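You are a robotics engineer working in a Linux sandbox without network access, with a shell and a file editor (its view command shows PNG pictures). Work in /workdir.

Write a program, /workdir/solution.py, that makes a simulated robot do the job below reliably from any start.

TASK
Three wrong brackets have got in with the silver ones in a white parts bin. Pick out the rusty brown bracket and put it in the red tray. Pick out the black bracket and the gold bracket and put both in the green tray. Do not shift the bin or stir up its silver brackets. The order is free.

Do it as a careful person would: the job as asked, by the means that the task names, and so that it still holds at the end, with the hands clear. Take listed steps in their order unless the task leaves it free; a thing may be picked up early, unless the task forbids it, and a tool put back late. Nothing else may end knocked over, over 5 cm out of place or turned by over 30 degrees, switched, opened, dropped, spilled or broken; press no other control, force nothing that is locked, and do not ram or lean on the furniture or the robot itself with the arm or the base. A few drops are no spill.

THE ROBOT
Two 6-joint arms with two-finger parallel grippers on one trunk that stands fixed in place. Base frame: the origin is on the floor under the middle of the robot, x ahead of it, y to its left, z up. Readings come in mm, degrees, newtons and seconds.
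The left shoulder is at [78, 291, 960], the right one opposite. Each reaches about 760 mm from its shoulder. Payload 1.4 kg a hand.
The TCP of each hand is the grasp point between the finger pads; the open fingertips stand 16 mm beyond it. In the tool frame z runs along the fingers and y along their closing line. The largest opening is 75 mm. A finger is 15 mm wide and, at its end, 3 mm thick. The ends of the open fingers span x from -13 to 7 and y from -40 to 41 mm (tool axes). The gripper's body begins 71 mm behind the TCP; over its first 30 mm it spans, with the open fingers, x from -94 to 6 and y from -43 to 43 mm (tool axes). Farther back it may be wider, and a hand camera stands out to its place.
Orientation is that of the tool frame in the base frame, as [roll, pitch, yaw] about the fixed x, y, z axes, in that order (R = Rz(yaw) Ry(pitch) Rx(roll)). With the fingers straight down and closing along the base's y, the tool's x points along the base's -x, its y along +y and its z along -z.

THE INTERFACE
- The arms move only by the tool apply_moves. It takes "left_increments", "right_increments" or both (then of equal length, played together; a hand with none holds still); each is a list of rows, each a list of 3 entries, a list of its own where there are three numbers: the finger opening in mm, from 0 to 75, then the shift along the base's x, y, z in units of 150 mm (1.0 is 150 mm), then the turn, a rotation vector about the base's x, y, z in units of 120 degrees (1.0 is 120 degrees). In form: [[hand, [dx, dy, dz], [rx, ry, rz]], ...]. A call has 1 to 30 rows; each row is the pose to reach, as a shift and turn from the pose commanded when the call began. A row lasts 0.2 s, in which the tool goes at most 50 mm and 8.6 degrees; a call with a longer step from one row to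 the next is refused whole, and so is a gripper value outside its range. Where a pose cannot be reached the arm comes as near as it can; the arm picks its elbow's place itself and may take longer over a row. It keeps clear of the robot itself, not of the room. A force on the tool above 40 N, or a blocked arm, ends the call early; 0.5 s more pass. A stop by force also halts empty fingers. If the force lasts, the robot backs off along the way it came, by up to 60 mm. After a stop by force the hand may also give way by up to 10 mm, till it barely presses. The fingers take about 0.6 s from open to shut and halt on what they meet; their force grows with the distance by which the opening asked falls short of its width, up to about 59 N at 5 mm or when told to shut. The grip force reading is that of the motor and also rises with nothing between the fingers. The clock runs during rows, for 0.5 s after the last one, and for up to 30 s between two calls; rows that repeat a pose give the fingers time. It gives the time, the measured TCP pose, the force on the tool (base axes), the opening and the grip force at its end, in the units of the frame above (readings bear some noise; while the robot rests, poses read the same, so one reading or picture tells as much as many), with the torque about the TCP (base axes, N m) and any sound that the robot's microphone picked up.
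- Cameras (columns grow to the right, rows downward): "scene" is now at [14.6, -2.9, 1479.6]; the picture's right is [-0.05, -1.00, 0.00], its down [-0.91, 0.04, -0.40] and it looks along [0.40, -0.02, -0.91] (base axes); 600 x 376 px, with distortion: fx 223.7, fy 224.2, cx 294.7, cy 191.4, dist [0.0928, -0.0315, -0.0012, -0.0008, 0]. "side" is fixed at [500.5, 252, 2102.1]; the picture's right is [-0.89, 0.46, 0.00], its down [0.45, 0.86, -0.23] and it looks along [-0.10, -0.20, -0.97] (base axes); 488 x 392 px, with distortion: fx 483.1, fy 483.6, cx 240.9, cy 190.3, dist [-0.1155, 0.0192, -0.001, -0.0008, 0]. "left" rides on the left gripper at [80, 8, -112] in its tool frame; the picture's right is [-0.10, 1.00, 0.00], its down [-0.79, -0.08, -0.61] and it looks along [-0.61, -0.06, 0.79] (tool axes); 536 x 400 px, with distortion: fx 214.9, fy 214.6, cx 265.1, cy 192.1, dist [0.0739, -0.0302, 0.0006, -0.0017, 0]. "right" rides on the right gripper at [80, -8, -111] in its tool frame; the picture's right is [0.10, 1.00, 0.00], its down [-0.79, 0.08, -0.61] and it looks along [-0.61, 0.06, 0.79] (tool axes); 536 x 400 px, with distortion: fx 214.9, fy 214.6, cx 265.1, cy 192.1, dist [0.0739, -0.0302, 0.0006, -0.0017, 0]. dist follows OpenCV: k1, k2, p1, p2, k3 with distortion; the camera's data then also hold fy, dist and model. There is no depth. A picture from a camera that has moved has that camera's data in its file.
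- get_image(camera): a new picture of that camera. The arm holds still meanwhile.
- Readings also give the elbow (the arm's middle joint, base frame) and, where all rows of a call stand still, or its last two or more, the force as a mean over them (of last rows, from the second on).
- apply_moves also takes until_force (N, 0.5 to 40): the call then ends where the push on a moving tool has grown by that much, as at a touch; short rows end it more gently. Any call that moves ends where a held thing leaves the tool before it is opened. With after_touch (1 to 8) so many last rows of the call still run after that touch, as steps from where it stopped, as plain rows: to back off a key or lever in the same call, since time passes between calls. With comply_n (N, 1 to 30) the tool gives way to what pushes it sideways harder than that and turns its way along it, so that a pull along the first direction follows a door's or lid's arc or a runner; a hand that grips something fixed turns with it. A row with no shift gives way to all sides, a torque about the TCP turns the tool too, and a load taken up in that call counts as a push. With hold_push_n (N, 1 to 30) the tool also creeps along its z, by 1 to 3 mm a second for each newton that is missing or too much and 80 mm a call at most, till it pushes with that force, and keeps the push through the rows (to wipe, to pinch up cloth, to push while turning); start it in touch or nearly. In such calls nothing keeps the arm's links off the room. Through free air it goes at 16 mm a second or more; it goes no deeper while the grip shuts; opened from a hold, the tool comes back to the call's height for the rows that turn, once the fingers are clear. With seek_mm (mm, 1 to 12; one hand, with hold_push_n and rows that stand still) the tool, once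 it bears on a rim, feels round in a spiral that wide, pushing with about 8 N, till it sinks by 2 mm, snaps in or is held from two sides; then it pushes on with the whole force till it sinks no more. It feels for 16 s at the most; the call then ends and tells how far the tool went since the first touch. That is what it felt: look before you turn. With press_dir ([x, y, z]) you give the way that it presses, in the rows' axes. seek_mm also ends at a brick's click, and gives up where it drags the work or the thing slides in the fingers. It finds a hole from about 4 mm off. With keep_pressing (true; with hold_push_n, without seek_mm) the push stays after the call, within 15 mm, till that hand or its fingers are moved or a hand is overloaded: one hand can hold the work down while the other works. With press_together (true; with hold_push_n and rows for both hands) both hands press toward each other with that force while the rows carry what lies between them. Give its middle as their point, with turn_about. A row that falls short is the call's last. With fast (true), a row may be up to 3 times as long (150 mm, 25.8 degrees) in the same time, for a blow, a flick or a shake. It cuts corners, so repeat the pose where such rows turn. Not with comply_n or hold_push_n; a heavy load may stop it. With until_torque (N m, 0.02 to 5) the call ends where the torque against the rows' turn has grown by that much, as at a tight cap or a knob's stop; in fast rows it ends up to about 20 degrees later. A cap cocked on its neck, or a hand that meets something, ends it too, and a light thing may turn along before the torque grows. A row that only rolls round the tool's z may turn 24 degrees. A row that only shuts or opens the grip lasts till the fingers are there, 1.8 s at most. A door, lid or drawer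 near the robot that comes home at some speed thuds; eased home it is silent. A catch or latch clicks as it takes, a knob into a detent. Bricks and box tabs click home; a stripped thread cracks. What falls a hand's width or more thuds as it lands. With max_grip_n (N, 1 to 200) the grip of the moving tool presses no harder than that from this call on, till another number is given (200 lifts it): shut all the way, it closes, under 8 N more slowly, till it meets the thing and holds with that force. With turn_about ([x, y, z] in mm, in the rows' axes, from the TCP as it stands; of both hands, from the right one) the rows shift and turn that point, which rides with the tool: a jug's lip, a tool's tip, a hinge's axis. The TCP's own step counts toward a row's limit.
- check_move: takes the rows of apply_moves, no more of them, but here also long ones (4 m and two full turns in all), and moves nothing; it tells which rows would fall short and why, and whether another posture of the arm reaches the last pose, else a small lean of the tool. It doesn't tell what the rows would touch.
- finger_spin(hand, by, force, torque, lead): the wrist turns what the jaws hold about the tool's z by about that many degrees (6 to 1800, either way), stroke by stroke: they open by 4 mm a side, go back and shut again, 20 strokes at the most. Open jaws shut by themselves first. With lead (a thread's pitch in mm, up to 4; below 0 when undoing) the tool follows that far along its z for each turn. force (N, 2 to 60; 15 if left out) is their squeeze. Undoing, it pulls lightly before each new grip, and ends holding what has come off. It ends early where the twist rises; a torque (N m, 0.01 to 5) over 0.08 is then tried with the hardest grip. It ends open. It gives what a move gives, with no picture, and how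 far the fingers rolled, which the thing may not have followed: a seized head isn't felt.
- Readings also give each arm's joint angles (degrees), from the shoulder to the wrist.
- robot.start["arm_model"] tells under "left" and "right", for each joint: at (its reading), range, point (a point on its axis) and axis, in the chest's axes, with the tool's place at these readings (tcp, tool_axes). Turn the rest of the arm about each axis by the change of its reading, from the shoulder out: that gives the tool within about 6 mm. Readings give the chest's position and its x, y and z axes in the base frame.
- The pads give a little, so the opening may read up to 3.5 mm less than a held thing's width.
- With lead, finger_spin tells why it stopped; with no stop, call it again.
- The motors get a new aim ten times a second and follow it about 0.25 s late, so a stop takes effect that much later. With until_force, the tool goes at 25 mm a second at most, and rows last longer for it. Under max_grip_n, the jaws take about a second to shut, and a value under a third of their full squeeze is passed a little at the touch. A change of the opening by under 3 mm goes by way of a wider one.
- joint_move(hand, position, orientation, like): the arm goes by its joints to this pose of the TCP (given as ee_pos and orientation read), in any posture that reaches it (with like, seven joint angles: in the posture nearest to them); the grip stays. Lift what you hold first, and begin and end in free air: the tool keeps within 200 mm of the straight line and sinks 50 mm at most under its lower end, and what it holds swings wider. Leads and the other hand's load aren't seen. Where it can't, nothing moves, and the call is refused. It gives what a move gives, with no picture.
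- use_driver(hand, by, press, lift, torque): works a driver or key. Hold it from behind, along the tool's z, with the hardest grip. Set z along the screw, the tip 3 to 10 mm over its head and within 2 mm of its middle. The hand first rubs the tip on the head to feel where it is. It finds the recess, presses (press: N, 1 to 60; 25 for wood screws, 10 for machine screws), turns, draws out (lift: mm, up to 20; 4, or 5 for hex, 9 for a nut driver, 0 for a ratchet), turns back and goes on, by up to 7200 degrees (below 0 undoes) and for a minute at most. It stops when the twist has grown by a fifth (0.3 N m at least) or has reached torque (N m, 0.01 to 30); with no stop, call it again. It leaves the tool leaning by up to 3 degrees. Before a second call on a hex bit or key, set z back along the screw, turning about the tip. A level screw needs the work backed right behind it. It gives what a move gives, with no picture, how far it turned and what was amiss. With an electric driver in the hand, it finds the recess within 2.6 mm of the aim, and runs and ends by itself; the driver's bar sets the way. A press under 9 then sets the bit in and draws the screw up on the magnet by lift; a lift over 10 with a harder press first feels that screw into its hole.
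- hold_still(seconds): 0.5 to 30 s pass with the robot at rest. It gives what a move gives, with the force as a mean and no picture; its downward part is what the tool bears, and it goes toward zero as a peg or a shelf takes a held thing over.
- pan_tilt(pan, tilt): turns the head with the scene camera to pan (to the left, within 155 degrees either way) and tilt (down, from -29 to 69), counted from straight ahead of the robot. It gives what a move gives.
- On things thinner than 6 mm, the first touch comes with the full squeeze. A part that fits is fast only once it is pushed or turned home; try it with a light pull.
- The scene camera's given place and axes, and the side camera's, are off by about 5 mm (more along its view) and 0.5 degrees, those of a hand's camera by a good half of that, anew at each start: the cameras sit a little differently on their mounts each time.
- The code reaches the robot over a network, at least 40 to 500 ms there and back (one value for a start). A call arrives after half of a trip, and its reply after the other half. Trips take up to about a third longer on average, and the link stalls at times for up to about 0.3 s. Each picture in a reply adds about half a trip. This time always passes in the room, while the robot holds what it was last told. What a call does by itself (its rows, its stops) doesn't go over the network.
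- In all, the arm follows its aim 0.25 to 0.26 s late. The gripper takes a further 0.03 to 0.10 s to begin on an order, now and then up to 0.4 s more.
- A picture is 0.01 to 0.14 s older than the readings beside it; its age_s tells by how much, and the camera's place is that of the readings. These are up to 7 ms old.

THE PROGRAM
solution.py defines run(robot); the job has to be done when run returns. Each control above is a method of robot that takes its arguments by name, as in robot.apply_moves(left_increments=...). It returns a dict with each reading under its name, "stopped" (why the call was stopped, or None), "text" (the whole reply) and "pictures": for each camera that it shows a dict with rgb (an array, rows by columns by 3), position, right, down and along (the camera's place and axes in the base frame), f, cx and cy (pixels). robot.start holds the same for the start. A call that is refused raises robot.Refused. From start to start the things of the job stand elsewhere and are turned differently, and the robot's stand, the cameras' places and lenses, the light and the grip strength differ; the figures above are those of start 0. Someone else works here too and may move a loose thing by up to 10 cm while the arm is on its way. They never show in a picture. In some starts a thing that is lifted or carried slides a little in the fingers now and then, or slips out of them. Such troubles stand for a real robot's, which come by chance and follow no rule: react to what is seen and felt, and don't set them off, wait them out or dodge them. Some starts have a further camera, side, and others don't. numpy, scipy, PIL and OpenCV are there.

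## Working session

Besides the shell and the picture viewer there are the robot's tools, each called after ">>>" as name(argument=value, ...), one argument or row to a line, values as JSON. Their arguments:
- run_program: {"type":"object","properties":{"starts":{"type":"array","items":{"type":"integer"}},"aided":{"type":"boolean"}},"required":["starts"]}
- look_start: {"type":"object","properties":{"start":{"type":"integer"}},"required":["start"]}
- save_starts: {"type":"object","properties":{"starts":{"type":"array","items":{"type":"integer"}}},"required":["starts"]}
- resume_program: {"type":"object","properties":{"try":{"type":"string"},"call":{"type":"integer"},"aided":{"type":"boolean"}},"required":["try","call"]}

Start 0 reads:
clock: 0.0
left_ee_pos: [293.7, 160.9, 1023.9]
left_orientation: [180.0, 0.5, 179.9]
left_contact_force: [-0.1, -0.8, -0.6]
left_torque: [0.05, 0.03, 0.03]
left_grip_width: 74.7
left_grip_force: 0.0
left_joint angles: [26.8, 8.7, 0.0, 85.1, 85.7, 90.3, 26.6]
left_elbow: [112.2, 272.9, 1222.1]
right_ee_pos: [259.8, -79.5, 999.6]
right_orientation: [179.5, -0.2, -179.8]
right_contact_force: [0.0, -0.2, 0.4]
right_torque: [0.0, -0.03, -0.01]
right_grip_width: 75.1
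right_grip_force: 0.1
right_joint angles: [41.9, 12.4, 0.0, 86.3, 81.1, 89.5, 41.6]
right_elbow: [116.7, -249.3, 1217.0]
chest position: [0.2, 0.1, 960.2]
chest axes: [[1.0, -0.0002, 0.0], [0.0002, 1.0, 0.0], [0.0, 0.0, 1.0]]
head pan, tilt: [-2.8, 66.1]
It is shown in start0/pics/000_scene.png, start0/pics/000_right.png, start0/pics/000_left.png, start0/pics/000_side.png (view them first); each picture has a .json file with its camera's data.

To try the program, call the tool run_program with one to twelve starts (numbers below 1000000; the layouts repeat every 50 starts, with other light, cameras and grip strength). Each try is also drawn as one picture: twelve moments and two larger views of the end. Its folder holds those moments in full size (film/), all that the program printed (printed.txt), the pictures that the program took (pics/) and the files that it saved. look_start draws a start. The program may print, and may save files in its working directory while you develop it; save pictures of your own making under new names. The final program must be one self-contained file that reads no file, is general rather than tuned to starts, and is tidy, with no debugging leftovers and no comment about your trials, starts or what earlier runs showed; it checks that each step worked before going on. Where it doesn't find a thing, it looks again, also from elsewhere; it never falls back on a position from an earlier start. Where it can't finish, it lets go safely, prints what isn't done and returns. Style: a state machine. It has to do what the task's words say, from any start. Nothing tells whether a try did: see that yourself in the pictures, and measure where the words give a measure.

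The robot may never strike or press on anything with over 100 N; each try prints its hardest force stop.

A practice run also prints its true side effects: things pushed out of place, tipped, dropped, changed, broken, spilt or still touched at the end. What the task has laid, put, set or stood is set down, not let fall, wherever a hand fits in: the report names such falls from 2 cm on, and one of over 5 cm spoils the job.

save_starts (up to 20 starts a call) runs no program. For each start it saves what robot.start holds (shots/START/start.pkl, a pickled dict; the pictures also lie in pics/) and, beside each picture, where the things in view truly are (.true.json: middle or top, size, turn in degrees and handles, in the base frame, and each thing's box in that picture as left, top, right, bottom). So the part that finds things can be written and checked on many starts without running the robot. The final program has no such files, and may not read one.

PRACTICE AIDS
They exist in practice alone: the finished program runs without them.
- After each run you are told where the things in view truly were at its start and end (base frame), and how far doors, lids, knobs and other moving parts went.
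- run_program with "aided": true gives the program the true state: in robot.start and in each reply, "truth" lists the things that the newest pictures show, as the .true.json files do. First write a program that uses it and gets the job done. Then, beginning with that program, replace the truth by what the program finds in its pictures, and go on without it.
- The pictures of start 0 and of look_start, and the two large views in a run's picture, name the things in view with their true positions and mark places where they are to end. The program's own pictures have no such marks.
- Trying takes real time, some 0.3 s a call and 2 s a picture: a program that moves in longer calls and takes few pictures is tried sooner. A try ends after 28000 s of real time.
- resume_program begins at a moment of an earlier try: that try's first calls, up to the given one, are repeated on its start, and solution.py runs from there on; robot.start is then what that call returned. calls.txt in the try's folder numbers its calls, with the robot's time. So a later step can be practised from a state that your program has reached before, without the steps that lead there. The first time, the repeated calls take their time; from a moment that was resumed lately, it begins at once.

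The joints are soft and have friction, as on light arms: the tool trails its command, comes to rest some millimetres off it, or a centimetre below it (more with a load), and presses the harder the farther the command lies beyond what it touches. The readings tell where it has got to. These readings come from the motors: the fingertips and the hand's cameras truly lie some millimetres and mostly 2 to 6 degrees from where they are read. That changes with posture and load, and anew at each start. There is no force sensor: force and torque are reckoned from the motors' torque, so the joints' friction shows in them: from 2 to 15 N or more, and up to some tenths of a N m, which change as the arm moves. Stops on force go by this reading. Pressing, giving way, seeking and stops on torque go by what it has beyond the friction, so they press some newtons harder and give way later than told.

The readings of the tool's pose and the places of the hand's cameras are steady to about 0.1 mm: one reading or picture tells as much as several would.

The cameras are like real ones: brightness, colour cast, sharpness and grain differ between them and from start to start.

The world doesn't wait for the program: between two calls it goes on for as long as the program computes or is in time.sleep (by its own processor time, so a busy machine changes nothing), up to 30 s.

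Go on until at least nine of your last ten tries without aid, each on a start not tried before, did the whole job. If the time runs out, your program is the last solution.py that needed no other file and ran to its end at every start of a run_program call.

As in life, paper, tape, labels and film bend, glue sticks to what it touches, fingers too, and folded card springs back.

```bash
cd /workdir; ls -laR . | head -50; cat start0/pics/*.json; nproc; python3 -V; pip list 2>/dev/null
```

```text
.:
total 16
drwxr-xr-x  4 agent agent 4096 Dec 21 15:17 .
drwxr-xr-x 22 root  root  4096 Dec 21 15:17 ..
drwxr-xr-x  2 agent agent 4096 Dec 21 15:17 pics
drwxr-xr-x  3 agent agent 4096 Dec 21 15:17 start0

./pics:
total 8
drwxr-xr-x 2 agent agent 4096 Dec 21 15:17 .
drwxr-xr-x 4 agent agent 4096 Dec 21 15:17 ..

./start0:
total 12
drwxr-xr-x 3 agent agent 4096 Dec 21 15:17 .
drwxr-xr-x 4 agent agent 4096 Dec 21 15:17 ..
drwxr-xr-x 2 agent agent 4096 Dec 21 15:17 pics

./start0/pics:
total 1184
drwxr-xr-x 2 agent agent   4096 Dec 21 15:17 .
drwxr-xr-x 3 agent agent   4096 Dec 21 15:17 ..
-rw-r--r-- 1 agent agent    275 Jan  1  1970 000_left.json
-rw-r--r-- 1 agent agent 281288 Jan  1  1970 000_left.png
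-rw-r--r-- 1 agent agent    272 Jan  1  1970 000_right.json
-rw-r--r-- 1 agent agent 283740 Jan  1  1970 000_right.png
-rw-r--r-- 1 agent agent    274 Jan  1  1970 000_scene.json
-rw-r--r-- 1 agent agent 302997 Jan  1  1970 000_scene.png
-rw-r--r-- 1 agent agent    275 Jan  1  1970 000_side.json
-rw-r--r-- 1 agent agent 313102 Jan  1  1970 000_side.png
{"position": [213.0, 168.3, 1134.7], "right": [0.0994, 0.9951, 0.0012], "down": [0.7821, -0.0788, 0.6181], "along": [0.6152, -0.0605, -0.7861], "f": 214.9, "cx": 265.1, "cy": 192.1, "fy": 214.6, "dist": [0.0739, -0.0302, 0.0006, -0.0017, 0], "model": "radial", "age_s": 0.03}{"position": [180.1, -89.3, 1111.1], "right": [-0.1021, 0.9947, 0.0097], "down": [0.7892, 0.0751, 0.6096], "along": [0.6056, 0.07, -0.7926], "f": 214.9, "cx": 265.1, "cy": 192.1, "fy": 214.6, "dist": [0.0739, -0.0302, 0.0006, -0.0017, 0], "model": "radial", "age_s": 0.02}{"position": [14.6, -2.9, 1479.6], "right": [-0.0484, -0.9988, 0.0], "down": [-0.9135, 0.0443, -0.4044], "along": [0.404, -0.0196, -0.9146], "f": 223.7, "cx": 294.7, "cy": 191.4, "fy": 224.2, "dist": [0.0928, -0.0315, -0.0012, -0.0008, 0], "model": "radial", "age_s": 0.038}{"position": [500.5, 252.0, 2102.1], "right": [-0.8873, 0.4612, 0.0], "down": [0.4493, 0.8645, -0.2252], "along": [-0.1039, -0.1998, -0.9743], "f": 483.1, "cx": 240.9, "cy": 190.3, "fy": 483.6, "dist": [-0.1155, 0.0192, -0.001, -0.0008, 0], "model": "radial", "age_s": 0.086}2
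Python 3.13.15
```

View /workdir/start0/pics/000_scene.png

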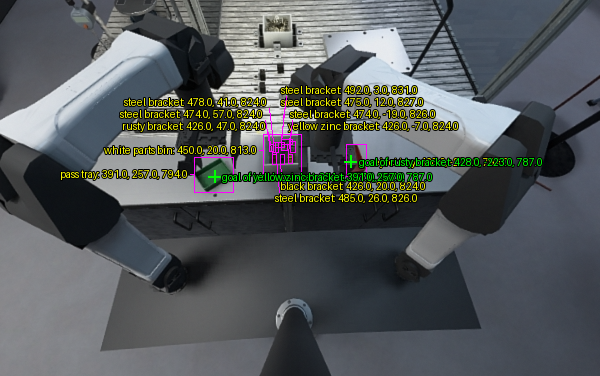

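View /workdir/start0/pics/000_right.png

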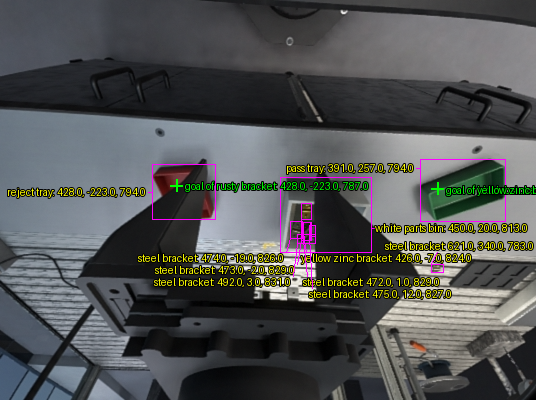

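View /workdir/start0/pics/000_left.png

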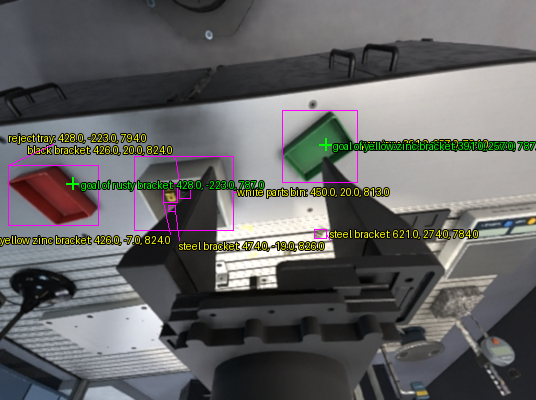

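View /workdir/start0/pics/000_side.png

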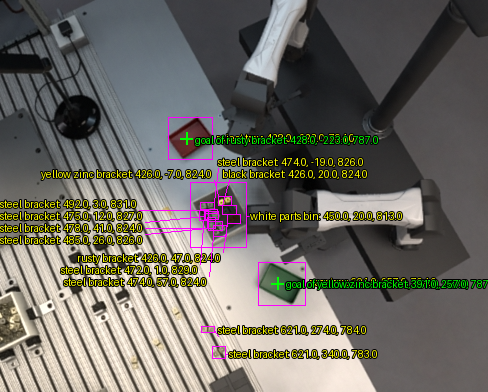

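>>> save_starts(
  starts=[0,1,2,3,4,5,6,7,8,9,10,11,12,13,14,15,16,17,18,19],
)

```text
shots/0: start.pkl, pics/000_scene.true.json, pics/000_right.true.json, pics/000_left.true.json, pics/000_side.true.json
shots/1: start.pkl, pics/000_scene.true.json, pics/000_right.true.json, pics/000_left.true.json, pics/000_side.true.json
shots/2: start.pkl, pics/000_scene.true.json, pics/000_right.true.json, pics/000_left.true.json, pics/000_side.true.json
shots/3: start.pkl, pics/000_scene.true.json, pics/000_right.true.json, pics/000_left.true.json, pics/000_side.true.json
shots/4: start.pkl, pics/000_scene.true.json, pics/000_right.true.json, pics/000_left.true.json, pics/000_side.true.json
shots/5: start.pkl, pics/000_scene.true.json, pics/000_right.true.json, pics/000_left.true.json, pics/000_side.true.json
shots/6: start.pkl, pics/000_scene.true.json, pics/000_right.true.json, pics/000_left.true.json, pics/000_side.true.json
shots/7: start.pkl, pics/000_scene.true.json, pics/000_right.true.json, pics/000_left.true.json, pics/000_side.true.json
shots/8: start.pkl, pics/000_scene.true.json, pics/000_right.true.json, pics/000_left.true.json, pics/000_side.true.json
shots/9: start.pkl, pics/000_scene.true.json, pics/000_right.true.json, pics/000_left.true.json, pics/000_side.true.json
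shots/10: start.pkl, pics/000_scene.true.json, pics/000_right.true.json, pics/000_left.true.json, pics/000_side.true.json
shots/11: start.pkl, pics/000_scene.true.json, pics/000_right.true.json, pics/000_left.true.json, pics/000_side.true.json
shots/12: start.pkl, pics/000_scene.true.json, pics/000_right.true.json, pics/000_left.true.json, pics/000_side.true.json
shots/13: start.pkl, pics/000_scene.true.json, pics/000_right.true.json, pics/000_left.true.json, pics/000_side.true.json
shots/14: start.pkl, pics/000_scene.true.json, pics/000_right.true.json, pics/000_left.true.json, pics/000_side.true.json
shots/15: start.pkl, pics/000_scene.true.json, pics/000_right.true.json, pics/000_left.true.json, pics/000_side.true.json
shots/16: start.pkl, pics/000_scene.true.json, pics/000_right.true.json, pics/000_left.true.json, pics/000_side.true.json
shots/17: start.pkl, pics/000_scene.true.json, pics/000_right.true.json, pics/000_left.true.json, pics/000_side.true.json
shots/18: start.pkl, pics/000_scene.true.json, pics/000_right.true.json, pics/000_left.true.json, pics/000_side.true.json
shots/19: start.pkl, pics/000_scene.true.json, pics/000_right.true.json, pics/000_left.true.json, pics/000_side.true.json
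```

```bash
cd /workdir; ls -R shots | head -40; python3 -c "
import cv2, scipy, numpy, PIL; print(cv2.__version__, scipy.__version__, numpy.__version__, PIL.__version__)"; python3 -c "import matplotlib" ; python3 -c "import sklearn"; python3 -c "import torch"; free -g
```

```text
shots:
0
1
10
11
12
13
14
15
16
17
18
19
2
3
4
5
6
7
8
9

shots/0:
pics
start.pkl

shots/0/pics:
000_left.json
000_left.png
000_left.true.json
000_right.json
000_right.png
000_right.true.json
000_scene.json
000_scene.png
000_scene.true.json
000_side.json
000_side.png
000_side.true.json

4.12.0 1.16.1 2.3.5 12.3.0
               total        used        free      shared  buff/cache   available
Mem:               3           0           3           0           0           3
Swap:              0           0           0Traceback (most recent call last):
  File "<string>", line 1, in <module>
    import matplotlib
ModuleNotFoundError: No module named 'matplotlib'
Traceback (most recent call last):
  File "<string>", line 1, in <module>
    import sklearn
ModuleNotFoundError: No module named 'sklearn'
Traceback (most recent call last):
  File "<string>", line 1, in <module>
    import torch
ModuleNotFoundError: No module named 'torch'
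```

```bash
cd /workdir; python3 -c "
import pickle, json
s=pickle.load(open('shots/0/start.pkl','rb'))
for k,v in s.items():
    if k=='pictures':
        for c,p in v.items(): print(c,{a:(b if a!='rgb' else b.shape) for a,b in p.items()})
    else: print(k, repr(v))
"; cat shots/0/pics/000_side.true.json; echo; cat shots/0/pics/000_scene.true.json
```

```text
stopped None
text 'clock: 0.0\nleft_ee_pos: [293.7, 160.9, 1023.9]\nleft_orientation: [180.0, 0.5, 179.9]\nleft_contact_force: [-0.1, -0.8, -0.6]\nleft_torque: [0.05, 0.03, 0.03]\nleft_grip_width: 74.7\nleft_grip_force: 0.0\nleft_joint angles: [26.8, 8.7, 0.0, 85.1, 85.7, 90.3, 26.6]\nleft_elbow: [112.2, 272.9, 1222.1]\nright_ee_pos: [259.8, -79.5, 999.6]\nright_orientation: [179.5, -0.2, -179.8]\nright_contact_force: [0.0, -0.2, 0.4]\nright_torque: [0.0, -0.03, -0.01]\nright_grip_width: 75.1\nright_grip_force: 0.1\nright_joint angles: [41.9, 12.4, 0.0, 86.3, 81.1, 89.5, 41.6]\nright_elbow: [116.7, -249.3, 1217.0]\nchest position: [0.2, 0.1, 960.2]\nchest axes: [[1.0, -0.0002, 0.0], [0.0002, 1.0, 0.0], [0.0, 0.0, 1.0]]\nhead pan, tilt: [-2.8, 66.1]'
clock 0.0
left_ee_pos [293.7, 160.9, 1023.9]
left_orientation [180.0, 0.5, 179.9]
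left_contact_force [-0.1, -0.8, -0.6]
left_torque [0.05, 0.03, 0.03]
left_grip_width 74.7
left_grip_force 0.0
left_joint angles [26.8, 8.7, 0.0, 85.1, 85.7, 90.3, 26.6]
left_elbow [112.2, 272.9, 1222.1]
right_ee_pos [259.8, -79.5, 999.6]
right_orientation [179.5, -0.2, -179.8]
right_contact_force [0.0, -0.2, 0.4]
right_torque [0.0, -0.03, -0.01]
right_grip_width 75.1
right_grip_force 0.1
right_joint angles [41.9, 12.4, 0.0, 86.3, 81.1, 89.5, 41.6]
right_elbow [116.7, -249.3, 1217.0]
chest position [0.2, 0.1, 960.2]
chest axes [[1.0, -0.0002, 0.0], [0.0002, 1.0, 0.0], [0.0, 0.0, 1.0]]
head pan, tilt [-2.8, 66.1]
scene {'position': array([  14.6,   -2.9, 1479.6]), 'right': array([-0.0484, -0.9988,  0.    ]), 'down': array([-0.9135,  0.0443, -0.4044]), 'along': array([ 0.404 , -0.0196, -0.9146]), 'f': 223.7, 'cx': 294.7, 'cy': 191.4, 'fy': 224.2, 'dist': array([ 0.0928, -0.0315, -0.0012, -0.0008,  0.    ]), 'model': 'radial', 'age_s': 0.038, 'rgb': (376, 600, 3)}
right {'position': array([ 180.1,  -89.3, 1111.1]), 'right': array([-0.1021,  0.9947,  0.0097]), 'down': array([0.7892, 0.0751, 0.6096]), 'along': array([ 0.6056,  0.07  , -0.7926]), 'f': 214.9, 'cx': 265.1, 'cy': 192.1, 'fy': 214.6, 'dist': array([ 0.0739, -0.0302,  0.0006, -0.0017,  0.    ]), 'model': 'radial', 'age_s': 0.02, 'rgb': (400, 536, 3)}
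left {'position': array([ 213. ,  168.3, 1134.7]), 'right': array([0.0994, 0.9951, 0.0012]), 'down': array([ 0.7821, -0.0788,  0.6181]), 'along': array([ 0.6152, -0.0605, -0.7861]), 'f': 214.9, 'cx': 265.1, 'cy': 192.1, 'fy': 214.6, 'dist': array([ 0.0739, -0.0302,  0.0006, -0.0017,  0.    ]), 'model': 'radial', 'age_s': 0.03, 'rgb': (400, 536, 3)}
side {'position': array([ 500.5,  252. , 2102.1]), 'right': array([-0.8873,  0.4612,  0.    ]), 'down': array([ 0.4493,  0.8645, -0.2252]), 'along': array([-0.1039, -0.1998, -0.9743]), 'f': 483.1, 'cx': 240.9, 'cy': 190.3, 'fy': 483.6, 'dist': array([-0.1155,  0.0192, -0.001 , -0.0008,  0.    ]), 'model': 'radial', 'age_s': 0.086, 'rgb': (392, 488, 3)}
arm_model {'left': {'at': [26.76, 8.74, 0.0, 85.05, 85.75, 90.25, 26.63], 'range': [[-148.0, 173.0], [-88.0, 118.0], [0.0, 0.0], [2.0, 175.0], [-88.0, 88.0], [2.0, 178.0], [-118.0, 118.0]], 'point': [[60.0, 300.0, -40.9], [77.8, 291.0, 0.0], [77.8, 291.0, 0.0], [113.7, 272.9, 260.9], [335.5, 161.0, 304.6], [371.3, 143.0, 230.9], [336.4, 160.8, 195.3]], 'axis': [[0.0, 0.0, -1.0], [0.4503, 0.8929, 0.0], [0.0, 0.0, 0.0], [0.4503, 0.8929, 0.0], [0.4503, 0.8929, 0.0], [0.8929, -0.4503, 0.008], [-0.0091, -0.0003, 1.0]], 'slides': [False, False, False, False, False, False, False], 'tcp': [293.6, 160.9, 63.9], 'tool_axes': [[-1.0, 0.0023, -0.0091], [0.0023, 1.0, 0.0004], [0.0091, 0.0003, -1.0]]}, 'right': {'at': [41.89, 12.42, 0.0, 86.28, 81.09, 89.49, 41.64], 'range': [[-148.0, 173.0], [-88.0, 118.0], [0.0, 0.0], [2.0, 175.0], [-88.0, 88.0], [2.0, 178.0], [-118.0, 118.0]], 'point': [[60.0, -300.0, -40.9], [74.9, -286.6, 0.0], [74.9, -286.6, 0.0], [117.2, -248.7, 257.8], [304.2, -81.0, 280.1], [333.8, -54.4, 206.2], [304.3, -80.5, 170.8]], 'axis': [[0.0, 0.0, 1.0], [-0.6676, 0.7445, 0.0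], [0.0, 0.0, 0.0], [-0.6676, 0.7445, 0.0], [-0.6676, 0.7445, 0.0], [-0.7445, -0.6676, -0.0037], [-0.0032, 0.0091, -1.0]], 'slides': [False, False, False, False, False, False, False], 'tcp': [259.9, -79.5, 39.9], 'tool_axes': [[-1.0, -0.0043, 0.0032], [-0.0042, 1.0, 0.0091], [-0.0032, 0.0091, -1.0]]}}
{"time_s": 0.0, "things": [{"name": "black bracket", "centre": [426.0, 20.0, 824.0], "size": [34.0, 14.0, 9.0], "yaw": 0.0, "tilt": 0, "foot_top_z": [820.0, 829.0], "box": [222, 205, 236, 214]}, {"name": "pass tray", "centre": [391.0, 257.0, 794.0], "size": [105.0, 75.0, 28.0], "yaw": 125.0, "tilt": 0, "foot_top_z": [780.0, 808.0], "box": [258, 262, 305, 305]}, {"name": "yellow zinc bracket", "centre": [426.0, -7.0, 824.0], "size": [34.0, 14.0, 9.0], "yaw": 0.0, "tilt": 0, "foot_top_z": [820.0, 829.0], "box": [218, 196, 231, 205]}, {"name": "rusty bracket", "centre": [426.0, 47.0, 824.0], "size": [34.0, 14.0, 9.0], "yaw": 0.0, "tilt": 0, "foot_top_z": [820.0, 829.0], "box": [227, 214, 240, 223]}, {"name": "reject tray", "centre": [428.0, -223.0, 794.0], "size": [105.0, 75.0, 28.0], "yaw": 8.0, "tilt": 0, "foot_top_z": [780.0, 808.0], "box": [168, 117, 212, 159]}, {"name": "steel bracket", "centre": [474.0, -19.0, 826.0], "size": [34.0, 14.0, 9.0], "yaw": -13.0, "tilt": 0, "foot_top_z": [822.0, 831.0], "box": [200, 202, 214, 209]}, {"name": "steel bracket", "centre": [473.0, -2.0, 829.0], "size": [34.0, 14.0, 9.0], "yaw": 153.0, "tilt": 90, "foot_top_z": [822.0, 836.0]}, {"name": "steel bracket", "centre": [472.0, 1.0, 829.0], "size": [34.0, 14.0, 9.0], "yaw": 153.0, "tilt": 90, "foot_top_z": [822.0, 836.0], "box": [204, 209, 217, 213]}, {"name": "steel bracket", "centre": [474.0, 57.0, 824.0], "size": [34.0, 14.0, 9.0], "yaw": -179.0, "tilt": 0, "foot_top_z": [820.0, 829.0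], "box": [213, 225, 226, 236]}, {"name": "white parts bin", "centre": [450.0, 20.0, 813.0], "size": [127.0, 120.0, 66.0], "yaw": -90.0, "tilt": 0, "foot_top_z": [780.0, 846.0], "box": [190, 182, 246, 247]}, {"name": "steel bracket", "centre": [475.0, 12.0, 827.0], "size": [34.0, 14.0, 9.0], "yaw": 165.0, "tilt": 3, "foot_top_z": [822.0, 832.0], "box": [205, 211, 218, 219]}, {"name": "steel bracket", "centre": [478.0, 41.0, 824.0], "size": [34.0, 14.0, 9.0], "yaw": 177.0, "tilt": 180, "foot_top_z": [820.0, 829.0], "box": [208, 221, 222, 230]}, {"name": "steel bracket", "centre": [492.0, 3.0, 831.0], "size": [34.0, 14.0, 9.0], "yaw": 85.0, "tilt": 64, "foot_top_z": [820.0, 842.0], "box": [199, 210, 208, 220]}, {"name": "steel bracket", "centre": [485.0, 26.0, 826.0], "size": [34.0, 14.0, 9.0], "yaw": -93.0, "tilt": 175, "foot_top_z": [820.0, 832.0], "box": [207, 217, 215, 228]}, {"name": "steel bracket", "centre": [621.0, 274.0, 784.0], "size": [34.0, 14.0, 9.0], "yaw": -26.0, "tilt": 21, "foot_top_z": [773.0, 795.0], "box": [201, 326, 214, 332]}, {"name": "steel bracket", "centre": [621.0, 340.0, 783.0], "size": [34.0, 14.0, 9.0], "yaw": 8.0, "tilt": 17, "foot_top_z": [773.0, 792.0], "box": [212, 346, 225, 358]}]}
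{"time_s": 0.0, "things": [{"name": "black bracket", "centre": [426.0, 20.0, 824.0], "size": [34.0, 14.0, 9.0], "yaw": 0.0, "tilt": 0, "foot_top_z": [820.0, 829.0], "box": [280, 154, 284, 164]}, {"name": "pass tray", "centre": [391.0, 257.0, 794.0], "size": [105.0, 75.0, 28.0], "yaw": 125.0, "tilt": 0, "foot_top_z": [780.0, 808.0], "box": [194, 157, 233, 192]}, {"name": "yellow zinc bracket", "centre": [426.0, -7.0, 824.0], "size": [34.0, 14.0, 9.0], "yaw": 0.0, "tilt": 0, "foot_top_z": [820.0, 829.0], "box": [288, 154, 292, 163]}, {"name": "rusty bracket", "centre": [426.0, 47.0, 824.0], "size": [34.0, 14.0, 9.0], "yaw": 0.0, "tilt": 0, "foot_top_z": [820.0, 829.0], "box": [272, 154, 276, 164]}, {"name": "reject tray", "centre": [428.0, -223.0, 794.0], "size": [105.0, 75.0, 28.0], "yaw": 8.0, "tilt": 0, "foot_top_z": [780.0, 808.0], "box": [346, 144, 366, 176]}, {"name": "steel bracket", "centre": [474.0, -19.0, 826.0], "size": [34.0, 14.0, 9.0], "yaw": -13.0, "tilt": 0, "foot_top_z": [822.0, 831.0], "box": [290, 141, 295, 152]}, {"name": "steel bracket", "centre": [473.0, -2.0, 829.0], "size": [34.0, 14.0, 9.0], "yaw": 153.0, "tilt": 90, "foot_top_z": [822.0, 836.0]}, {"name": "steel bracket", "centre": [472.0, 1.0, 829.0], "size": [34.0, 14.0, 9.0], "yaw": 153.0, "tilt": 90, "foot_top_z": [822.0, 836.0]}, {"name": "steel bracket", "centre": [474.0, 57.0, 824.0], "size": [34.0, 14.0, 9.0], "yaw": -179.0, "tilt": 0, "foot_top_z": [820.0, 829.0], "box": [269, 144, 273, 151]}, {"name": "white parts bin", "centre": [450.0, 20.0, 813.0], "size": [127.0, 120.0, 66.0], "yaw": -90.0, "tilt": 0, "foot_top_z": [780.0, 846.0], "box": [263, 134, 301, 175]}, {"name": "steel bracket", "centre": [475.0, 12.0, 827.0], "size": [34.0, 14.0, 9.0], "yaw": 165.0, "tilt": 3, "foot_top_z": [822.0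, 832.0], "box": [281, 144, 287, 150]}, {"name": "steel bracket", "centre": [478.0, 41.0, 824.0], "size": [34.0, 14.0, 9.0], "yaw": 177.0, "tilt": 180, "foot_top_z": [820.0, 829.0], "box": [273, 142, 278, 152]}, {"name": "steel bracket", "centre": [492.0, 3.0, 831.0], "size": [34.0, 14.0, 9.0], "yaw": 85.0, "tilt": 64, "foot_top_z": [820.0, 842.0], "box": [281, 139, 292, 144]}, {"name": "steel bracket", "centre": [485.0, 26.0, 826.0], "size": [34.0, 14.0, 9.0], "yaw": -93.0, "tilt": 175, "foot_top_z": [820.0, 832.0], "box": [275, 142, 284, 147]}, {"name": "steel bracket", "centre": [621.0, 274.0, 784.0], "size": [34.0, 14.0, 9.0], "yaw": -26.0, "tilt": 21, "foot_top_z": [773.0, 795.0]}, {"name": "steel bracket", "centre": [621.0, 340.0, 783.0], "size": [34.0, 14.0, 9.0], "yaw": 8.0, "tilt": 17, "foot_top_z": [773.0, 792.0]}]}
```

>>> save_starts(
  starts=[20,21,22,23,24,25,26,27,28,29,30,31,32,33,34,35,36,37,38,39],
)

```text
shots/20: start.pkl, pics/000_scene.true.json, pics/000_right.true.json, pics/000_left.true.json, pics/000_side.true.json
shots/21: start.pkl, pics/000_scene.true.json, pics/000_right.true.json, pics/000_left.true.json, pics/000_side.true.json
shots/22: start.pkl, pics/000_scene.true.json, pics/000_right.true.json, pics/000_left.true.json, pics/000_side.true.json
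shots/23: start.pkl, pics/000_scene.true.json, pics/000_right.true.json, pics/000_left.true.json, pics/000_side.true.json
shots/24: start.pkl, pics/000_scene.true.json, pics/000_right.true.json, pics/000_left.true.json, pics/000_side.true.json
shots/25: start.pkl, pics/000_scene.true.json, pics/000_right.true.json, pics/000_left.true.json, pics/000_side.true.json
shots/26: start.pkl, pics/000_scene.true.json, pics/000_right.true.json, pics/000_left.true.json, pics/000_side.true.json
shots/27: start.pkl, pics/000_scene.true.json, pics/000_right.true.json, pics/000_left.true.json, pics/000_side.true.json
shots/28: start.pkl, pics/000_scene.true.json, pics/000_right.true.json, pics/000_left.true.json, pics/000_side.true.json
shots/29: start.pkl, pics/000_scene.true.json, pics/000_right.true.json, pics/000_left.true.json, pics/000_side.true.json
shots/30: start.pkl, pics/000_scene.true.json, pics/000_right.true.json, pics/000_left.true.json, pics/000_side.true.json
shots/31: start.pkl, pics/000_scene.true.json, pics/000_right.true.json, pics/000_left.true.json, pics/000_side.true.json
shots/32: start.pkl, pics/000_scene.true.json, pics/000_right.true.json, pics/000_left.true.json, pics/000_side.true.json
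shots/33: start.pkl, pics/000_scene.true.json, pics/000_right.true.json, pics/000_left.true.json, pics/000_side.true.json
shots/34: start.pkl, pics/000_scene.true.json, pics/000_right.true.json, pics/000_left.true.json, pics/000_side.true.json
shots/35: start.pkl, pics/000_scene.true.json, pics/000_right.true.json, pics/000_left.true.json, pics/000_side.true.json
shots/36: start.pkl, pics/000_scene.true.json, pics/000_right.true.json, pics/000_left.true.json, pics/000_side.true.json
shots/37: start.pkl, pics/000_scene.true.json, pics/000_right.true.json, pics/000_left.true.json, pics/000_side.true.json
shots/38: start.pkl, pics/000_scene.true.json, pics/000_right.true.json, pics/000_left.true.json, pics/000_side.true.json
shots/39: start.pkl, pics/000_scene.true.json, pics/000_right.true.json, pics/000_left.true.json, pics/000_side.true.json
```

```bash
cd /workdir; mkdir -p dev; cat > dev/truths.py <<'E'
import json,glob,sys,pickle,os
def truth(n):
    out=[]
    for f in glob.glob(f'/workdir/shots/{n}/pics/*.true.json'):
        for t in json.load(open(f))['things']:
            k=(t['name'],tuple(t['centre']))
            if k not in [(a['name'],tuple(a['centre'])) for a in out]: out.append(t)
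    return out
if __name__=='__main__':
  for n in sorted(int(x) for x in os.listdir('/workdir/shots')):
    T=truth(n); s=pickle.load(open(f'/workdir/shots/{n}/start.pkl','rb'))
    print(n, list(s['pictures']), s['left_ee_pos'], s['right_ee_pos'], s['head pan, tilt'], s['chest position'])
    for t in sorted(T,key=lambda t:t['name']):
        if t['name']!='steel bracket': print('   ',t['name'],t['centre'],t['size'],t['yaw'],t['tilt'],t['foot_top_z'])
E
python3 dev/truths.py | head -150
```

```text
0 ['scene', 'right', 'left', 'side'] [293.7, 160.9, 1023.9] [259.8, -79.5, 999.6] [-2.8, 66.1] [0.2, 0.1, 960.2]
    black bracket [426.0, 20.0, 824.0] [34.0, 14.0, 9.0] 0.0 0 [820.0, 829.0]
    pass tray [391.0, 257.0, 794.0] [105.0, 75.0, 28.0] 125.0 0 [780.0, 808.0]
    reject tray [428.0, -223.0, 794.0] [105.0, 75.0, 28.0] 8.0 0 [780.0, 808.0]
    rusty bracket [426.0, 47.0, 824.0] [34.0, 14.0, 9.0] 0.0 0 [820.0, 829.0]
    white parts bin [450.0, 20.0, 813.0] [127.0, 120.0, 66.0] -90.0 0 [780.0, 846.0]
    yellow zinc bracket [426.0, -7.0, 824.0] [34.0, 14.0, 9.0] 0.0 0 [820.0, 829.0]
1 ['scene', 'right', 'left', 'side'] [292.4, 160.6, 1000.9] [264.9, -60.9, 1021.7] [22.8, 46.7] [-0.0, -0.0, 960.0]
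    black bracket [426.0, 70.0, 824.0] [34.0, 14.0, 9.0] 0.0 0 [820.0, 829.0]
    pass tray [466.0, 313.0, 794.0] [105.0, 75.0, 28.0] -46.0 0 [780.0, 808.0]
    reject tray [511.0, -165.0, 794.0] [105.0, 75.0, 28.0] 83.0 0 [780.0, 808.0]
    rusty bracket [426.0, 97.0, 824.0] [34.0, 14.0, 9.0] 0.0 0 [820.0, 829.0]
    white parts bin [450.0, 70.0, 813.0] [127.0, 120.0, 66.0] -90.0 0 [780.0, 846.0]
    yellow zinc bracket [426.0, 43.0, 824.0] [34.0, 14.0, 9.0] 0.0 0 [820.0, 829.0]
2 ['scene', 'right', 'left', 'side'] [258.9, 85.8, 1001.7] [298.2, -146.8, 998.9] [-13.4, 50.3] [-0.1, -0.0, 959.9]
    black bracket [476.0, -30.0, 824.0] [34.0, 14.0, 9.0] 0.0 0 [820.0, 829.0]
    pass tray [529.0, 153.0, 794.0] [105.0, 75.0, 28.0] 12.0 0 [780.0, 808.0]
    reject tray [491.0, -188.0, 794.0] [105.0, 75.0, 28.0] 51.0 0 [780.0, 808.0]
    rusty bracket [476.0, -3.0, 824.0] [34.0, 14.0, 9.0] 0.0 0 [820.0, 829.0]
    white parts bin [500.0, -30.0, 813.0] [127.0, 120.0, 66.0] -90.0 0 [780.0, 846.0]
    yellow zinc bracket [476.0, -57.0, 824.0] [34.0, 14.0, 9.0] 0.0 0 [820.0, 829.0]
3 ['scene', 'right', 'left', 'side'] [305.9, 250.8, 999.0] [264.9, -69.2, 999.3] [13.0, 50.4] [0.2, -0.1, 960.0]
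    black bracket [426.0, 70.0, 824.0] [34.0, 14.0, 9.0] 0.0 0 [820.0, 829.0]
    pass tray [439.0, 355.0, 794.0] [105.0, 75.0, 28.0] 162.0 0 [780.0, 808.0]
    reject tray [390.0, -174.0, 794.0] [105.0, 75.0, 28.0] 156.0 0 [780.0, 808.0]
    rusty bracket [426.0, 97.0, 824.0] [34.0, 14.0, 9.0] 0.0 0 [820.0, 829.0]
    white parts bin [450.0, 70.0, 813.0] [127.0, 120.0, 66.0] -90.0 0 [780.0, 846.0]
    yellow zinc bracket [426.0, 43.0, 824.0] [34.0, 14.0, 9.0] 0.0 0 [820.0, 829.0]
4 ['scene', 'right', 'left', 'side'] [297.2, 154.0, 999.4] [262.8, -70.7, 1000.2] [-2.5, 53.5] [-0.2, 0.0, 959.9]
    black bracket [426.0, 20.0, 824.0] [34.0, 14.0, 9.0] 0.0 0 [820.0, 829.0]
    pass tray [379.0, 201.0, 794.0] [105.0, 75.0, 28.0] -144.0 0 [780.0, 808.0]
    reject tray [479.0, -135.0, 794.0] [105.0, 75.0, 28.0] -130.0 0 [780.0, 808.0]
    rusty bracket [426.0, 47.0, 824.0] [34.0, 14.0, 9.0] 0.0 0 [820.0, 829.0]
    white parts bin [450.0, 20.0, 813.0] [127.0, 120.0, 66.0] -90.0 0 [780.0, 846.0]
    yellow zinc bracket [426.0, -7.0, 824.0] [34.0, 14.0, 9.0] 0.0 0 [820.0, 829.0]
5 ['scene', 'right', 'left', 'side'] [297.0, 154.3, 999.3] [253.6, -96.9, 1022.0] [11.0, 62.0] [-0.1, -0.0, 960.0]
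    black bracket [526.0, 20.0, 824.0] [34.0, 14.0, 9.0] 0.0 0 [820.0, 829.0]
    pass tray [642.0, 174.0, 794.0] [105.0, 75.0, 28.0] -35.0 0 [780.0, 808.0]
    reject tray [448.0, -213.0, 794.0] [105.0, 75.0, 28.0] -150.0 0 [780.0, 808.0]
    rusty bracket [526.0, 47.0, 824.0] [34.0, 14.0, 9.0] 0.0 0 [820.0, 829.0]
    white parts bin [550.0, 20.0, 813.0] [127.0, 120.0, 66.0] -90.0 0 [780.0, 846.0]
    yellow zinc bracket [526.0, -7.0, 824.0] [34.0, 14.0, 9.0] 0.0 0 [820.0, 829.0]
6 ['scene', 'right', 'left', 'side'] [283.6, 177.2, 998.8] [264.9, -62.3, 999.6] [16.5, 58.5] [0.0, -0.0, 959.9]
    black bracket [426.0, 20.0, 824.0] [34.0, 14.0, 9.0] 0.0 0 [820.0, 829.0]
    pass tray [470.0, 308.0, 794.0] [105.0, 75.0, 28.0] 102.0 0 [780.0, 808.0]
    reject tray [437.0, -139.0, 794.0] [105.0, 75.0, 28.0] -73.0 0 [780.0, 808.0]
    rusty bracket [426.0, 47.0, 824.0] [34.0, 14.0, 9.0] 0.0 0 [820.0, 829.0]
    white parts bin [450.0, 20.0, 813.0] [127.0, 120.0, 66.0] -90.0 0 [780.0, 846.0]
    yellow zinc bracket [426.0, -7.0, 824.0] [34.0, 14.0, 9.0] 0.0 0 [820.0, 829.0]
7 ['scene', 'right', 'left', 'side'] [301.7, 139.0, 999.5] [256.4, -95.8, 998.8] [6.1, 65.4] [0.0, 0.1, 959.9]
    black bracket [476.0, 20.0, 824.0] [34.0, 14.0, 9.0] 0.0 0 [820.0, 829.0]
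    pass tray [494.0, 182.0, 794.0] [105.0, 75.0, 28.0] -174.0 0 [780.0, 808.0]
    reject tray [461.0, -119.0, 794.0] [105.0, 75.0, 28.0] -101.0 0 [780.0, 808.0]
    rusty bracket [476.0, 47.0, 824.0] [34.0, 14.0, 9.0] 0.0 0 [820.0, 829.0]
    white parts bin [500.0, 20.0, 813.0] [127.0, 120.0, 66.0] -90.0 0 [780.0, 846.0]
    yellow zinc bracket [476.0, -7.0, 824.0] [34.0, 14.0, 9.0] 0.0 0 [820.0, 829.0]
8 ['scene', 'right', 'left', 'side'] [286.6, 173.4, 999.3] [261.1, -82.6, 999.6] [10.6, 45.4] [0.1, 0.0, 960.0]
    black bracket [526.0, 20.0, 824.0] [34.0, 14.0, 9.0] 0.0 0 [820.0, 829.0]
    pass tray [471.0, 257.0, 794.0] [105.0, 75.0, 28.0] 136.0 0 [780.0, 808.0]
    reject tray [474.0, -217.0, 794.0] [105.0, 75.0, 28.0] -113.0 0 [780.0, 808.0]
    rusty bracket [526.0, 47.0, 824.0] [34.0, 14.0, 9.0] 0.0 0 [820.0, 829.0]
    white parts bin [550.0, 20.0, 813.0] [127.0, 120.0, 66.0] -90.0 0 [780.0, 846.0]
    yellow zinc bracket [526.0, -7.0, 824.0] [34.0, 14.0, 9.0] 0.0 0 [820.0, 829.0]
9 ['scene', 'right', 'left', 'side'] [296.0, 151.4, 1000.0] [262.2, -66.3, 999.8] [18.3, 55.1] [0.0, -0.2, 959.9]
    black bracket [426.0, 70.0, 824.0] [34.0, 14.0, 9.0] 0.0 0 [820.0, 829.0]
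    pass tray [474.0, 277.0, 794.0] [105.0, 75.0, 28.0] -167.0 0 [780.0, 808.0]
    reject tray [517.0, -186.0, 794.0] [105.0, 75.0, 28.0] 112.0 0 [780.0, 808.0]
    rusty bracket [426.0, 97.0, 824.0] [34.0, 14.0, 9.0] 0.0 0 [820.0, 829.0]
    white parts bin [450.0, 70.0, 813.0] [127.0, 120.0, 66.0] -90.0 0 [780.0, 846.0]
    yellow zinc bracket [426.0, 43.0, 824.0] [34.0, 14.0, 9.0] 0.0 0 [820.0, 829.0]
10 ['scene', 'right', 'left', 'side'] [255.0, 95.7, 1027.1] [258.9, -89.4, 999.0] [-13.5, 48.4] [-0.0, 0.1, 960.0]
    black bracket [526.0, 20.0, 824.0] [34.0, 14.0, 9.0] 0.0 0 [820.0, 829.0]
    pass tray [536.0, 272.0, 794.0] [105.0, 75.0, 28.0] 178.0 0 [780.0, 808.0]
    reject tray [466.0, -232.0, 794.0] [105.0, 75.0, 28.0] 113.0 0 [780.0, 808.0]
    rusty bracket [526.0, 47.0, 824.0] [34.0, 14.0, 9.0] 0.0 0 [820.0, 829.0]
    white parts bin [550.0, 20.0, 813.0] [127.0, 120.0, 66.0] -90.0 0 [780.0, 846.0]
    yellow zinc bracket [526.0, -7.0, 824.0] [34.0, 14.0, 9.0] 0.0 0 [820.0, 829.0]
11 ['scene', 'right', 'left', 'side'] [288.9, 166.2, 999.3] [255.4, -94.1, 999.7] [6.0, 52.2] [-0.1, -0.1, 959.8]
    black bracket [426.0, 20.0, 824.0] [34.0, 14.0, 9.0] 0.0 0 [820.0, 829.0]
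    pass tray [473.0, 290.0, 794.0] [105.0, 75.0, 28.0] 110.0 0 [780.0, 808.0]
    reject tray [495.0, -135.0, 794.0] [105.0, 75.0, 28.0] -76.0 0 [780.0, 808.0]
    rusty bracket [426.0, 47.0, 824.0] [34.0, 14.0, 9.0] 0.0 0 [820.0, 829.0]
    white parts bin [450.0, 20.0, 813.0] [127.0, 120.0, 66.0] -90.0 0 [780.0, 846.0]
    yellow zinc bracket [426.0, -7.0, 824.0] [34.0, 14.0, 9.0] 0.0 0 [820.0, 829.0]
12 ['scene', 'right', 'left', 'side'] [290.6, 166.1, 999.1] [267.1, -58.1, 999.7] [2.0, 55.6] [-0.1, 0.1, 959.9]
    black bracket [426.0, 70.0, 824.0] [34.0, 14.0, 9.0] 0.0 0 [820.0, 829.0]
    pass tray [423.0, 289.0, 794.0] [105.0, 75.0, 28.0] 112.0 0 [780.0, 808.0]
    reject tray [493.0, -125.0, 794.0] [105.0, 75.0, 28.0] 21.0 0 [780.0, 808.0]
    rusty bracket [426.0, 97.0, 824.0] [34.0, 14.0, 9.0] 0.0 0 [820.0, 829.0]
    white parts bin [450.0, 70.0, 813.0] [127.0, 120.0, 66.0] -90.0 0 [780.0, 846.0]
    yellow zinc bracket [426.0, 43.0, 824.0] [34.0, 14.0, 9.0] 0.0 0 [820.0, 829.0]
13 ['scene', 'right', 'left', 'side'] [292.3, 159.7, 999.9] [262.8, -77.5, 1000.6] [-1.0, 53.7] [0.1, -0.1, 960.1]
    black bracket [476.0, 20.0, 824.0] [34.0, 14.0, 9.0] 0.0 0 [820.0, 829.0]
    pass tray [552.0, 163.0, 794.0] [105.0, 75.0, 28.0] -86.0 0 [780.0, 808.0]
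    reject tray [460.0, -170.0, 794.0] [105.0, 75.0, 28.0] 40.0 0 [780.0, 808.0]
    rusty bracket [476.0, 47.0, 824.0] [34.0, 14.0, 9.0] 0.0 0 [820.0, 829.0]
    white parts bin [500.0, 20.0, 813.0] [127.0, 120.0, 66.0] -90.0 0 [780.0, 846.0]
    yellow zinc bracket [476.0, -7.0, 824.0] [34.0, 14.0, 9.0] 0.0 0 [820.0, 829.0]
14 ['scene', 'right', 'left', 'side'] [261.3, 81.7, 999.6] [287.3, -168.9, 998.8] [7.0, 43.3] [-0.0, -0.1, 959.9]
    black bracket [426.0, -30.0, 824.0] [34.0, 14.0, 9.0] 0.0 0 [820.0, 829.0]
    pass tray [563.0, 113.0, 794.0] [105.0, 75.0, 28.0] -43.0 0 [780.0, 808.0]
    reject tray [458.0, -242.0, 794.0] [105.0, 75.0, 28.0] 90.0 0 [780.0, 808.0]
    rusty bracket [426.0, -3.0, 824.0] [34.0, 14.0, 9.0] 0.0 0 [820.0, 829.0]
    white parts bin [450.0, -30.0, 813.0] [127.0, 120.0, 66.0] -90.0 0 [780.0, 846.0]
    yellow zinc bracket [426.0, -57.0, 824.0] [34.0, 14.0, 9.0] 0.0 0 [820.0, 829.0]
15 ['scene', 'right', 'left', 'side'] [293.9, 156.8, 999.7] [263.9, -74.6, 999.3] [15.4, 54.2] [0.1, -0.0, 960.1]
    black bracket [476.0, 70.0, 824.0] [34.0, 14.0, 9.0] 0.0 0 [820.0, 829.0]
    pass tray [563.0, 270.0, 794.0] [105.0, 75.0, 28.0] 68.0 0 [780.0, 808.0]
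    reject tray [453.0, -74.0, 794.0] [105.0, 75.0, 28.0] -115.0 0 [780.0, 808.0]
    rusty bracket [476.0, 97.0, 824.0] [34.0, 14.0, 9.0] 0.0 0 [820.0, 829.0]
    white parts bin [500.0, 70.0, 813.0] [127.0, 120.0, 66.0] -90.0 0 [780.0, 846.0]
    yellow zinc bracket [476.0, 43.0, 824.0] [34.0, 14.0, 9.0] 0.0 0 [820.0, 829.0]
16 ['scene', 'right', 'left', 'side'] [274.1, 190.9, 1028.6] [265.2, -67.1, 999.5] [-2.9, 51.6] [0.0, 0.1, 960.1]
    black bracket [426.0, 70.0, 824.0] [34.0, 14.0, 9.0] 0.0 0 [820.0, 829.0]
    pass tray [401.0, 321.0, 794.0] [105.0, 75.0, 28.0] 2.0 0 [780.0, 808.0]
    reject tray [537.0, -88.0, 794.0] [105.0, 75.0, 28.0] 127.0 0 [780.0, 808.0]
    rusty bracket [426.0, 97.0, 824.0] [34.0, 14.0, 9.0] 0.0 0 [820.0, 829.0]
    white parts bin [450.0, 70.0, 813.0] [127.0, 120.0, 66.0] -90.0 0 [780.0, 846.0]
    yellow zinc bracket [426.0, 43.0, 824.0] [34.0, 14.0, 9.0] 0.0 0 [820.0, 829.0]
17 ['scene', 'right', 'left', 'side'] [259.9, 86.7, 1028.1] [291.8, -158.7, 998.5] [-8.2, 66.9] [0.2, -0.1, 960.0]
    black bracket [476.0, -30.0, 824.0] [34.0, 14.0, 9.0] 0.0 0 [820.0, 829.0]
    pass tray [517.0, 120.0, 794.0] [105.0, 75.0, 28.0] -47.0 0 [780.0, 808.0]
    reject tray [434.0, -252.0, 794.0] [105.0, 75.0, 28.0] 48.0 0 [780.0, 808.0]
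    rusty bracket [476.0, -3.0, 824.0] [34.0, 14.0, 9.0] 0.0 0 [820.0, 829.0]
    white parts bin [500.0, -30.0, 813.0] [127.0, 120.0, 66.0] -90.0 0 [780.0, 846.0]
    yellow zinc bracket [476.0, -57.0, 824.0] [34.0, 14.0, 9.0] 0.0 0 [820.0, 829.0]
18 ['scene', 'right', 'left', 'side'] [260.6, 84.5, 999.0] [303.0, -148.0, 1002.8] [-8.7, 58.9] [-0.0, 0.1, 960.0]
    black bracket [476.0, -30.0, 824.0] [34.0, 14.0, 9.0] 0.0 0 [820.0, 829.0]
    pass tray [434.0, 174.0, 794.0] [105.0, 75.0, 28.0] -1.0 0 [780.0, 808.0]
    reject tray [446.0, -211.0, 794.0] [105.0, 75.0, 28.0] 124.0 0 [780.0, 808.0]
    rusty bracket [476.0, -3.0, 824.0] [34.0, 14.0, 9.0] 0.0 0 [820.0, 829.0]
    white parts bin [500.0, -30.0, 813.0] [127.0, 120.0, 66.0] -90.0 0 [780.0, 846.0]
    yellow zinc bracket [476.0, -57.0, 824.0] [34.0, 14.0, 9.0] 0.0 0 [820.0, 829.0]
19 ['scene', 'right', 'left', 'side'] [308.0, 131.8, 999.8] [311.7, -117.5, 999.5] [13.3, 52.6] [0.1, -0.1, 960.0]
    black bracket [426.0, 20.0, 824.0] [34.0, 14.0, 9.0] 0.0 0 [820.0, 829.0]
    pass tray [481.0, 247.0, 794.0] [105.0, 75.0, 28.0] 6.0 0 [780.0, 808.0]
    reject tray [498.0, -259.0, 794.0] [105.0, 75.0, 28.0] 173.0 0 [780.0, 808.0]
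    rusty bracket [426.0, 47.0, 824.0] [34.0, 14.0, 9.0] 0.0 0 [820.0, 829.0]
    white parts bin [450.0, 20.0, 813.0] [127.0, 120.0, 66.0] -90.0 0 [780.0, 846.0]
    yellow zinc bracket [426.0, -7.0, 824.0] [34.0, 14.0, 9.0] 0.0 0 [820.0, 829.0]
20 ['scene', 'right', 'left', 'side'] [305.8, 133.0, 999.8] [262.8, -76.2, 998.7] [1.1, 56.1] [-0.1, -0.0, 960.1]
    black bracket [426.0, 20.0, 824.0] [34.0, 14.0, 9.0] 0.0 0 [820.0, 829.0]
    pass tray [501.0, 253.0, 794.0] [105.0, 75.0, 28.0] 32.0 0 [780.0, 808.0]
    reject tray [362.0, -201.0, 794.0] [105.0, 75.0, 28.0] 145.0 0 [780.0, 808.0]
    rusty bracket [426.0, 47.0, 824.0] [34.0, 14.0, 9.0] 0.0 0 [820.0, 829.0]
    white parts bin [450.0, 20.0, 813.0] [127.0, 120.0, 66.0] -90.0 0 [780.0, 846.0]
    yellow zinc bracket [426.0, -7.0, 824.0] [34.0, 14.0, 9.0] 0.0 0 [820.0, 829.0]
21 ['scene', 'right', 'left', 'side'] [299.1, 148.7, 1000.4] [301.7, -139.7, 999.4] [7.4, 53.6] [0.1, -0.2, 959.8]
    black bracket [426.0, 20.0, 824.0] [34.0, 14.0, 9.0] 0.0 0 [820.0, 829.0]
    pass tray [359.0, 172.0, 794.0] [105.0, 75.0, 28.0] -30.0 0 [780.0, 808.0]
```

>>> save_starts(
  starts=[40,41,42,43,44,45,46,47,48,49,50,51,52,53,54,55,56,57,58,59],
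)

```text
shots/40: start.pkl, pics/000_scene.true.json, pics/000_right.true.json, pics/000_left.true.json, pics/000_side.true.json
shots/41: start.pkl, pics/000_scene.true.json, pics/000_right.true.json, pics/000_left.true.json, pics/000_side.true.json
shots/42: start.pkl, pics/000_scene.true.json, pics/000_right.true.json, pics/000_left.true.json, pics/000_side.true.json
shots/43: start.pkl, pics/000_scene.true.json, pics/000_right.true.json, pics/000_left.true.json, pics/000_side.true.json
shots/44: start.pkl, pics/000_scene.true.json, pics/000_right.true.json, pics/000_left.true.json, pics/000_side.true.json
shots/45: start.pkl, pics/000_scene.true.json, pics/000_right.true.json, pics/000_left.true.json, pics/000_side.true.json
shots/46: start.pkl, pics/000_scene.true.json, pics/000_right.true.json, pics/000_left.true.json, pics/000_side.true.json
shots/47: start.pkl, pics/000_scene.true.json, pics/000_right.true.json, pics/000_left.true.json, pics/000_side.true.json
shots/48: start.pkl, pics/000_scene.true.json, pics/000_right.true.json, pics/000_left.true.json, pics/000_side.true.json
shots/49: start.pkl, pics/000_scene.true.json, pics/000_right.true.json, pics/000_left.true.json, pics/000_side.true.json
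shots/50: start.pkl, pics/000_scene.true.json, pics/000_right.true.json, pics/000_left.true.json, pics/000_side.true.json
shots/51: start.pkl, pics/000_scene.true.json, pics/000_right.true.json, pics/000_left.true.json, pics/000_side.true.json
shots/52: start.pkl, pics/000_scene.true.json, pics/000_right.true.json, pics/000_left.true.json, pics/000_side.true.json
shots/53: start.pkl, pics/000_scene.true.json, pics/000_right.true.json, pics/000_left.true.json, pics/000_side.true.json
shots/54: start.pkl, pics/000_scene.true.json, pics/000_right.true.json, pics/000_left.true.json, pics/000_side.true.json
shots/55: start.pkl, pics/000_scene.true.json, pics/000_right.true.json, pics/000_left.true.json, pics/000_side.true.json
shots/56: start.pkl, pics/000_scene.true.json, pics/000_right.true.json, pics/000_left.true.json, pics/000_side.true.json
shots/57: start.pkl, pics/000_scene.true.json, pics/000_right.true.json, pics/000_left.true.json, pics/000_side.true.json
shots/58: start.pkl, pics/000_scene.true.json, pics/000_right.true.json, pics/000_left.true.json, pics/000_side.true.json
shots/59: start.pkl, pics/000_scene.true.json, pics/000_right.true.json, pics/000_left.true.json, pics/000_side.true.json
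```

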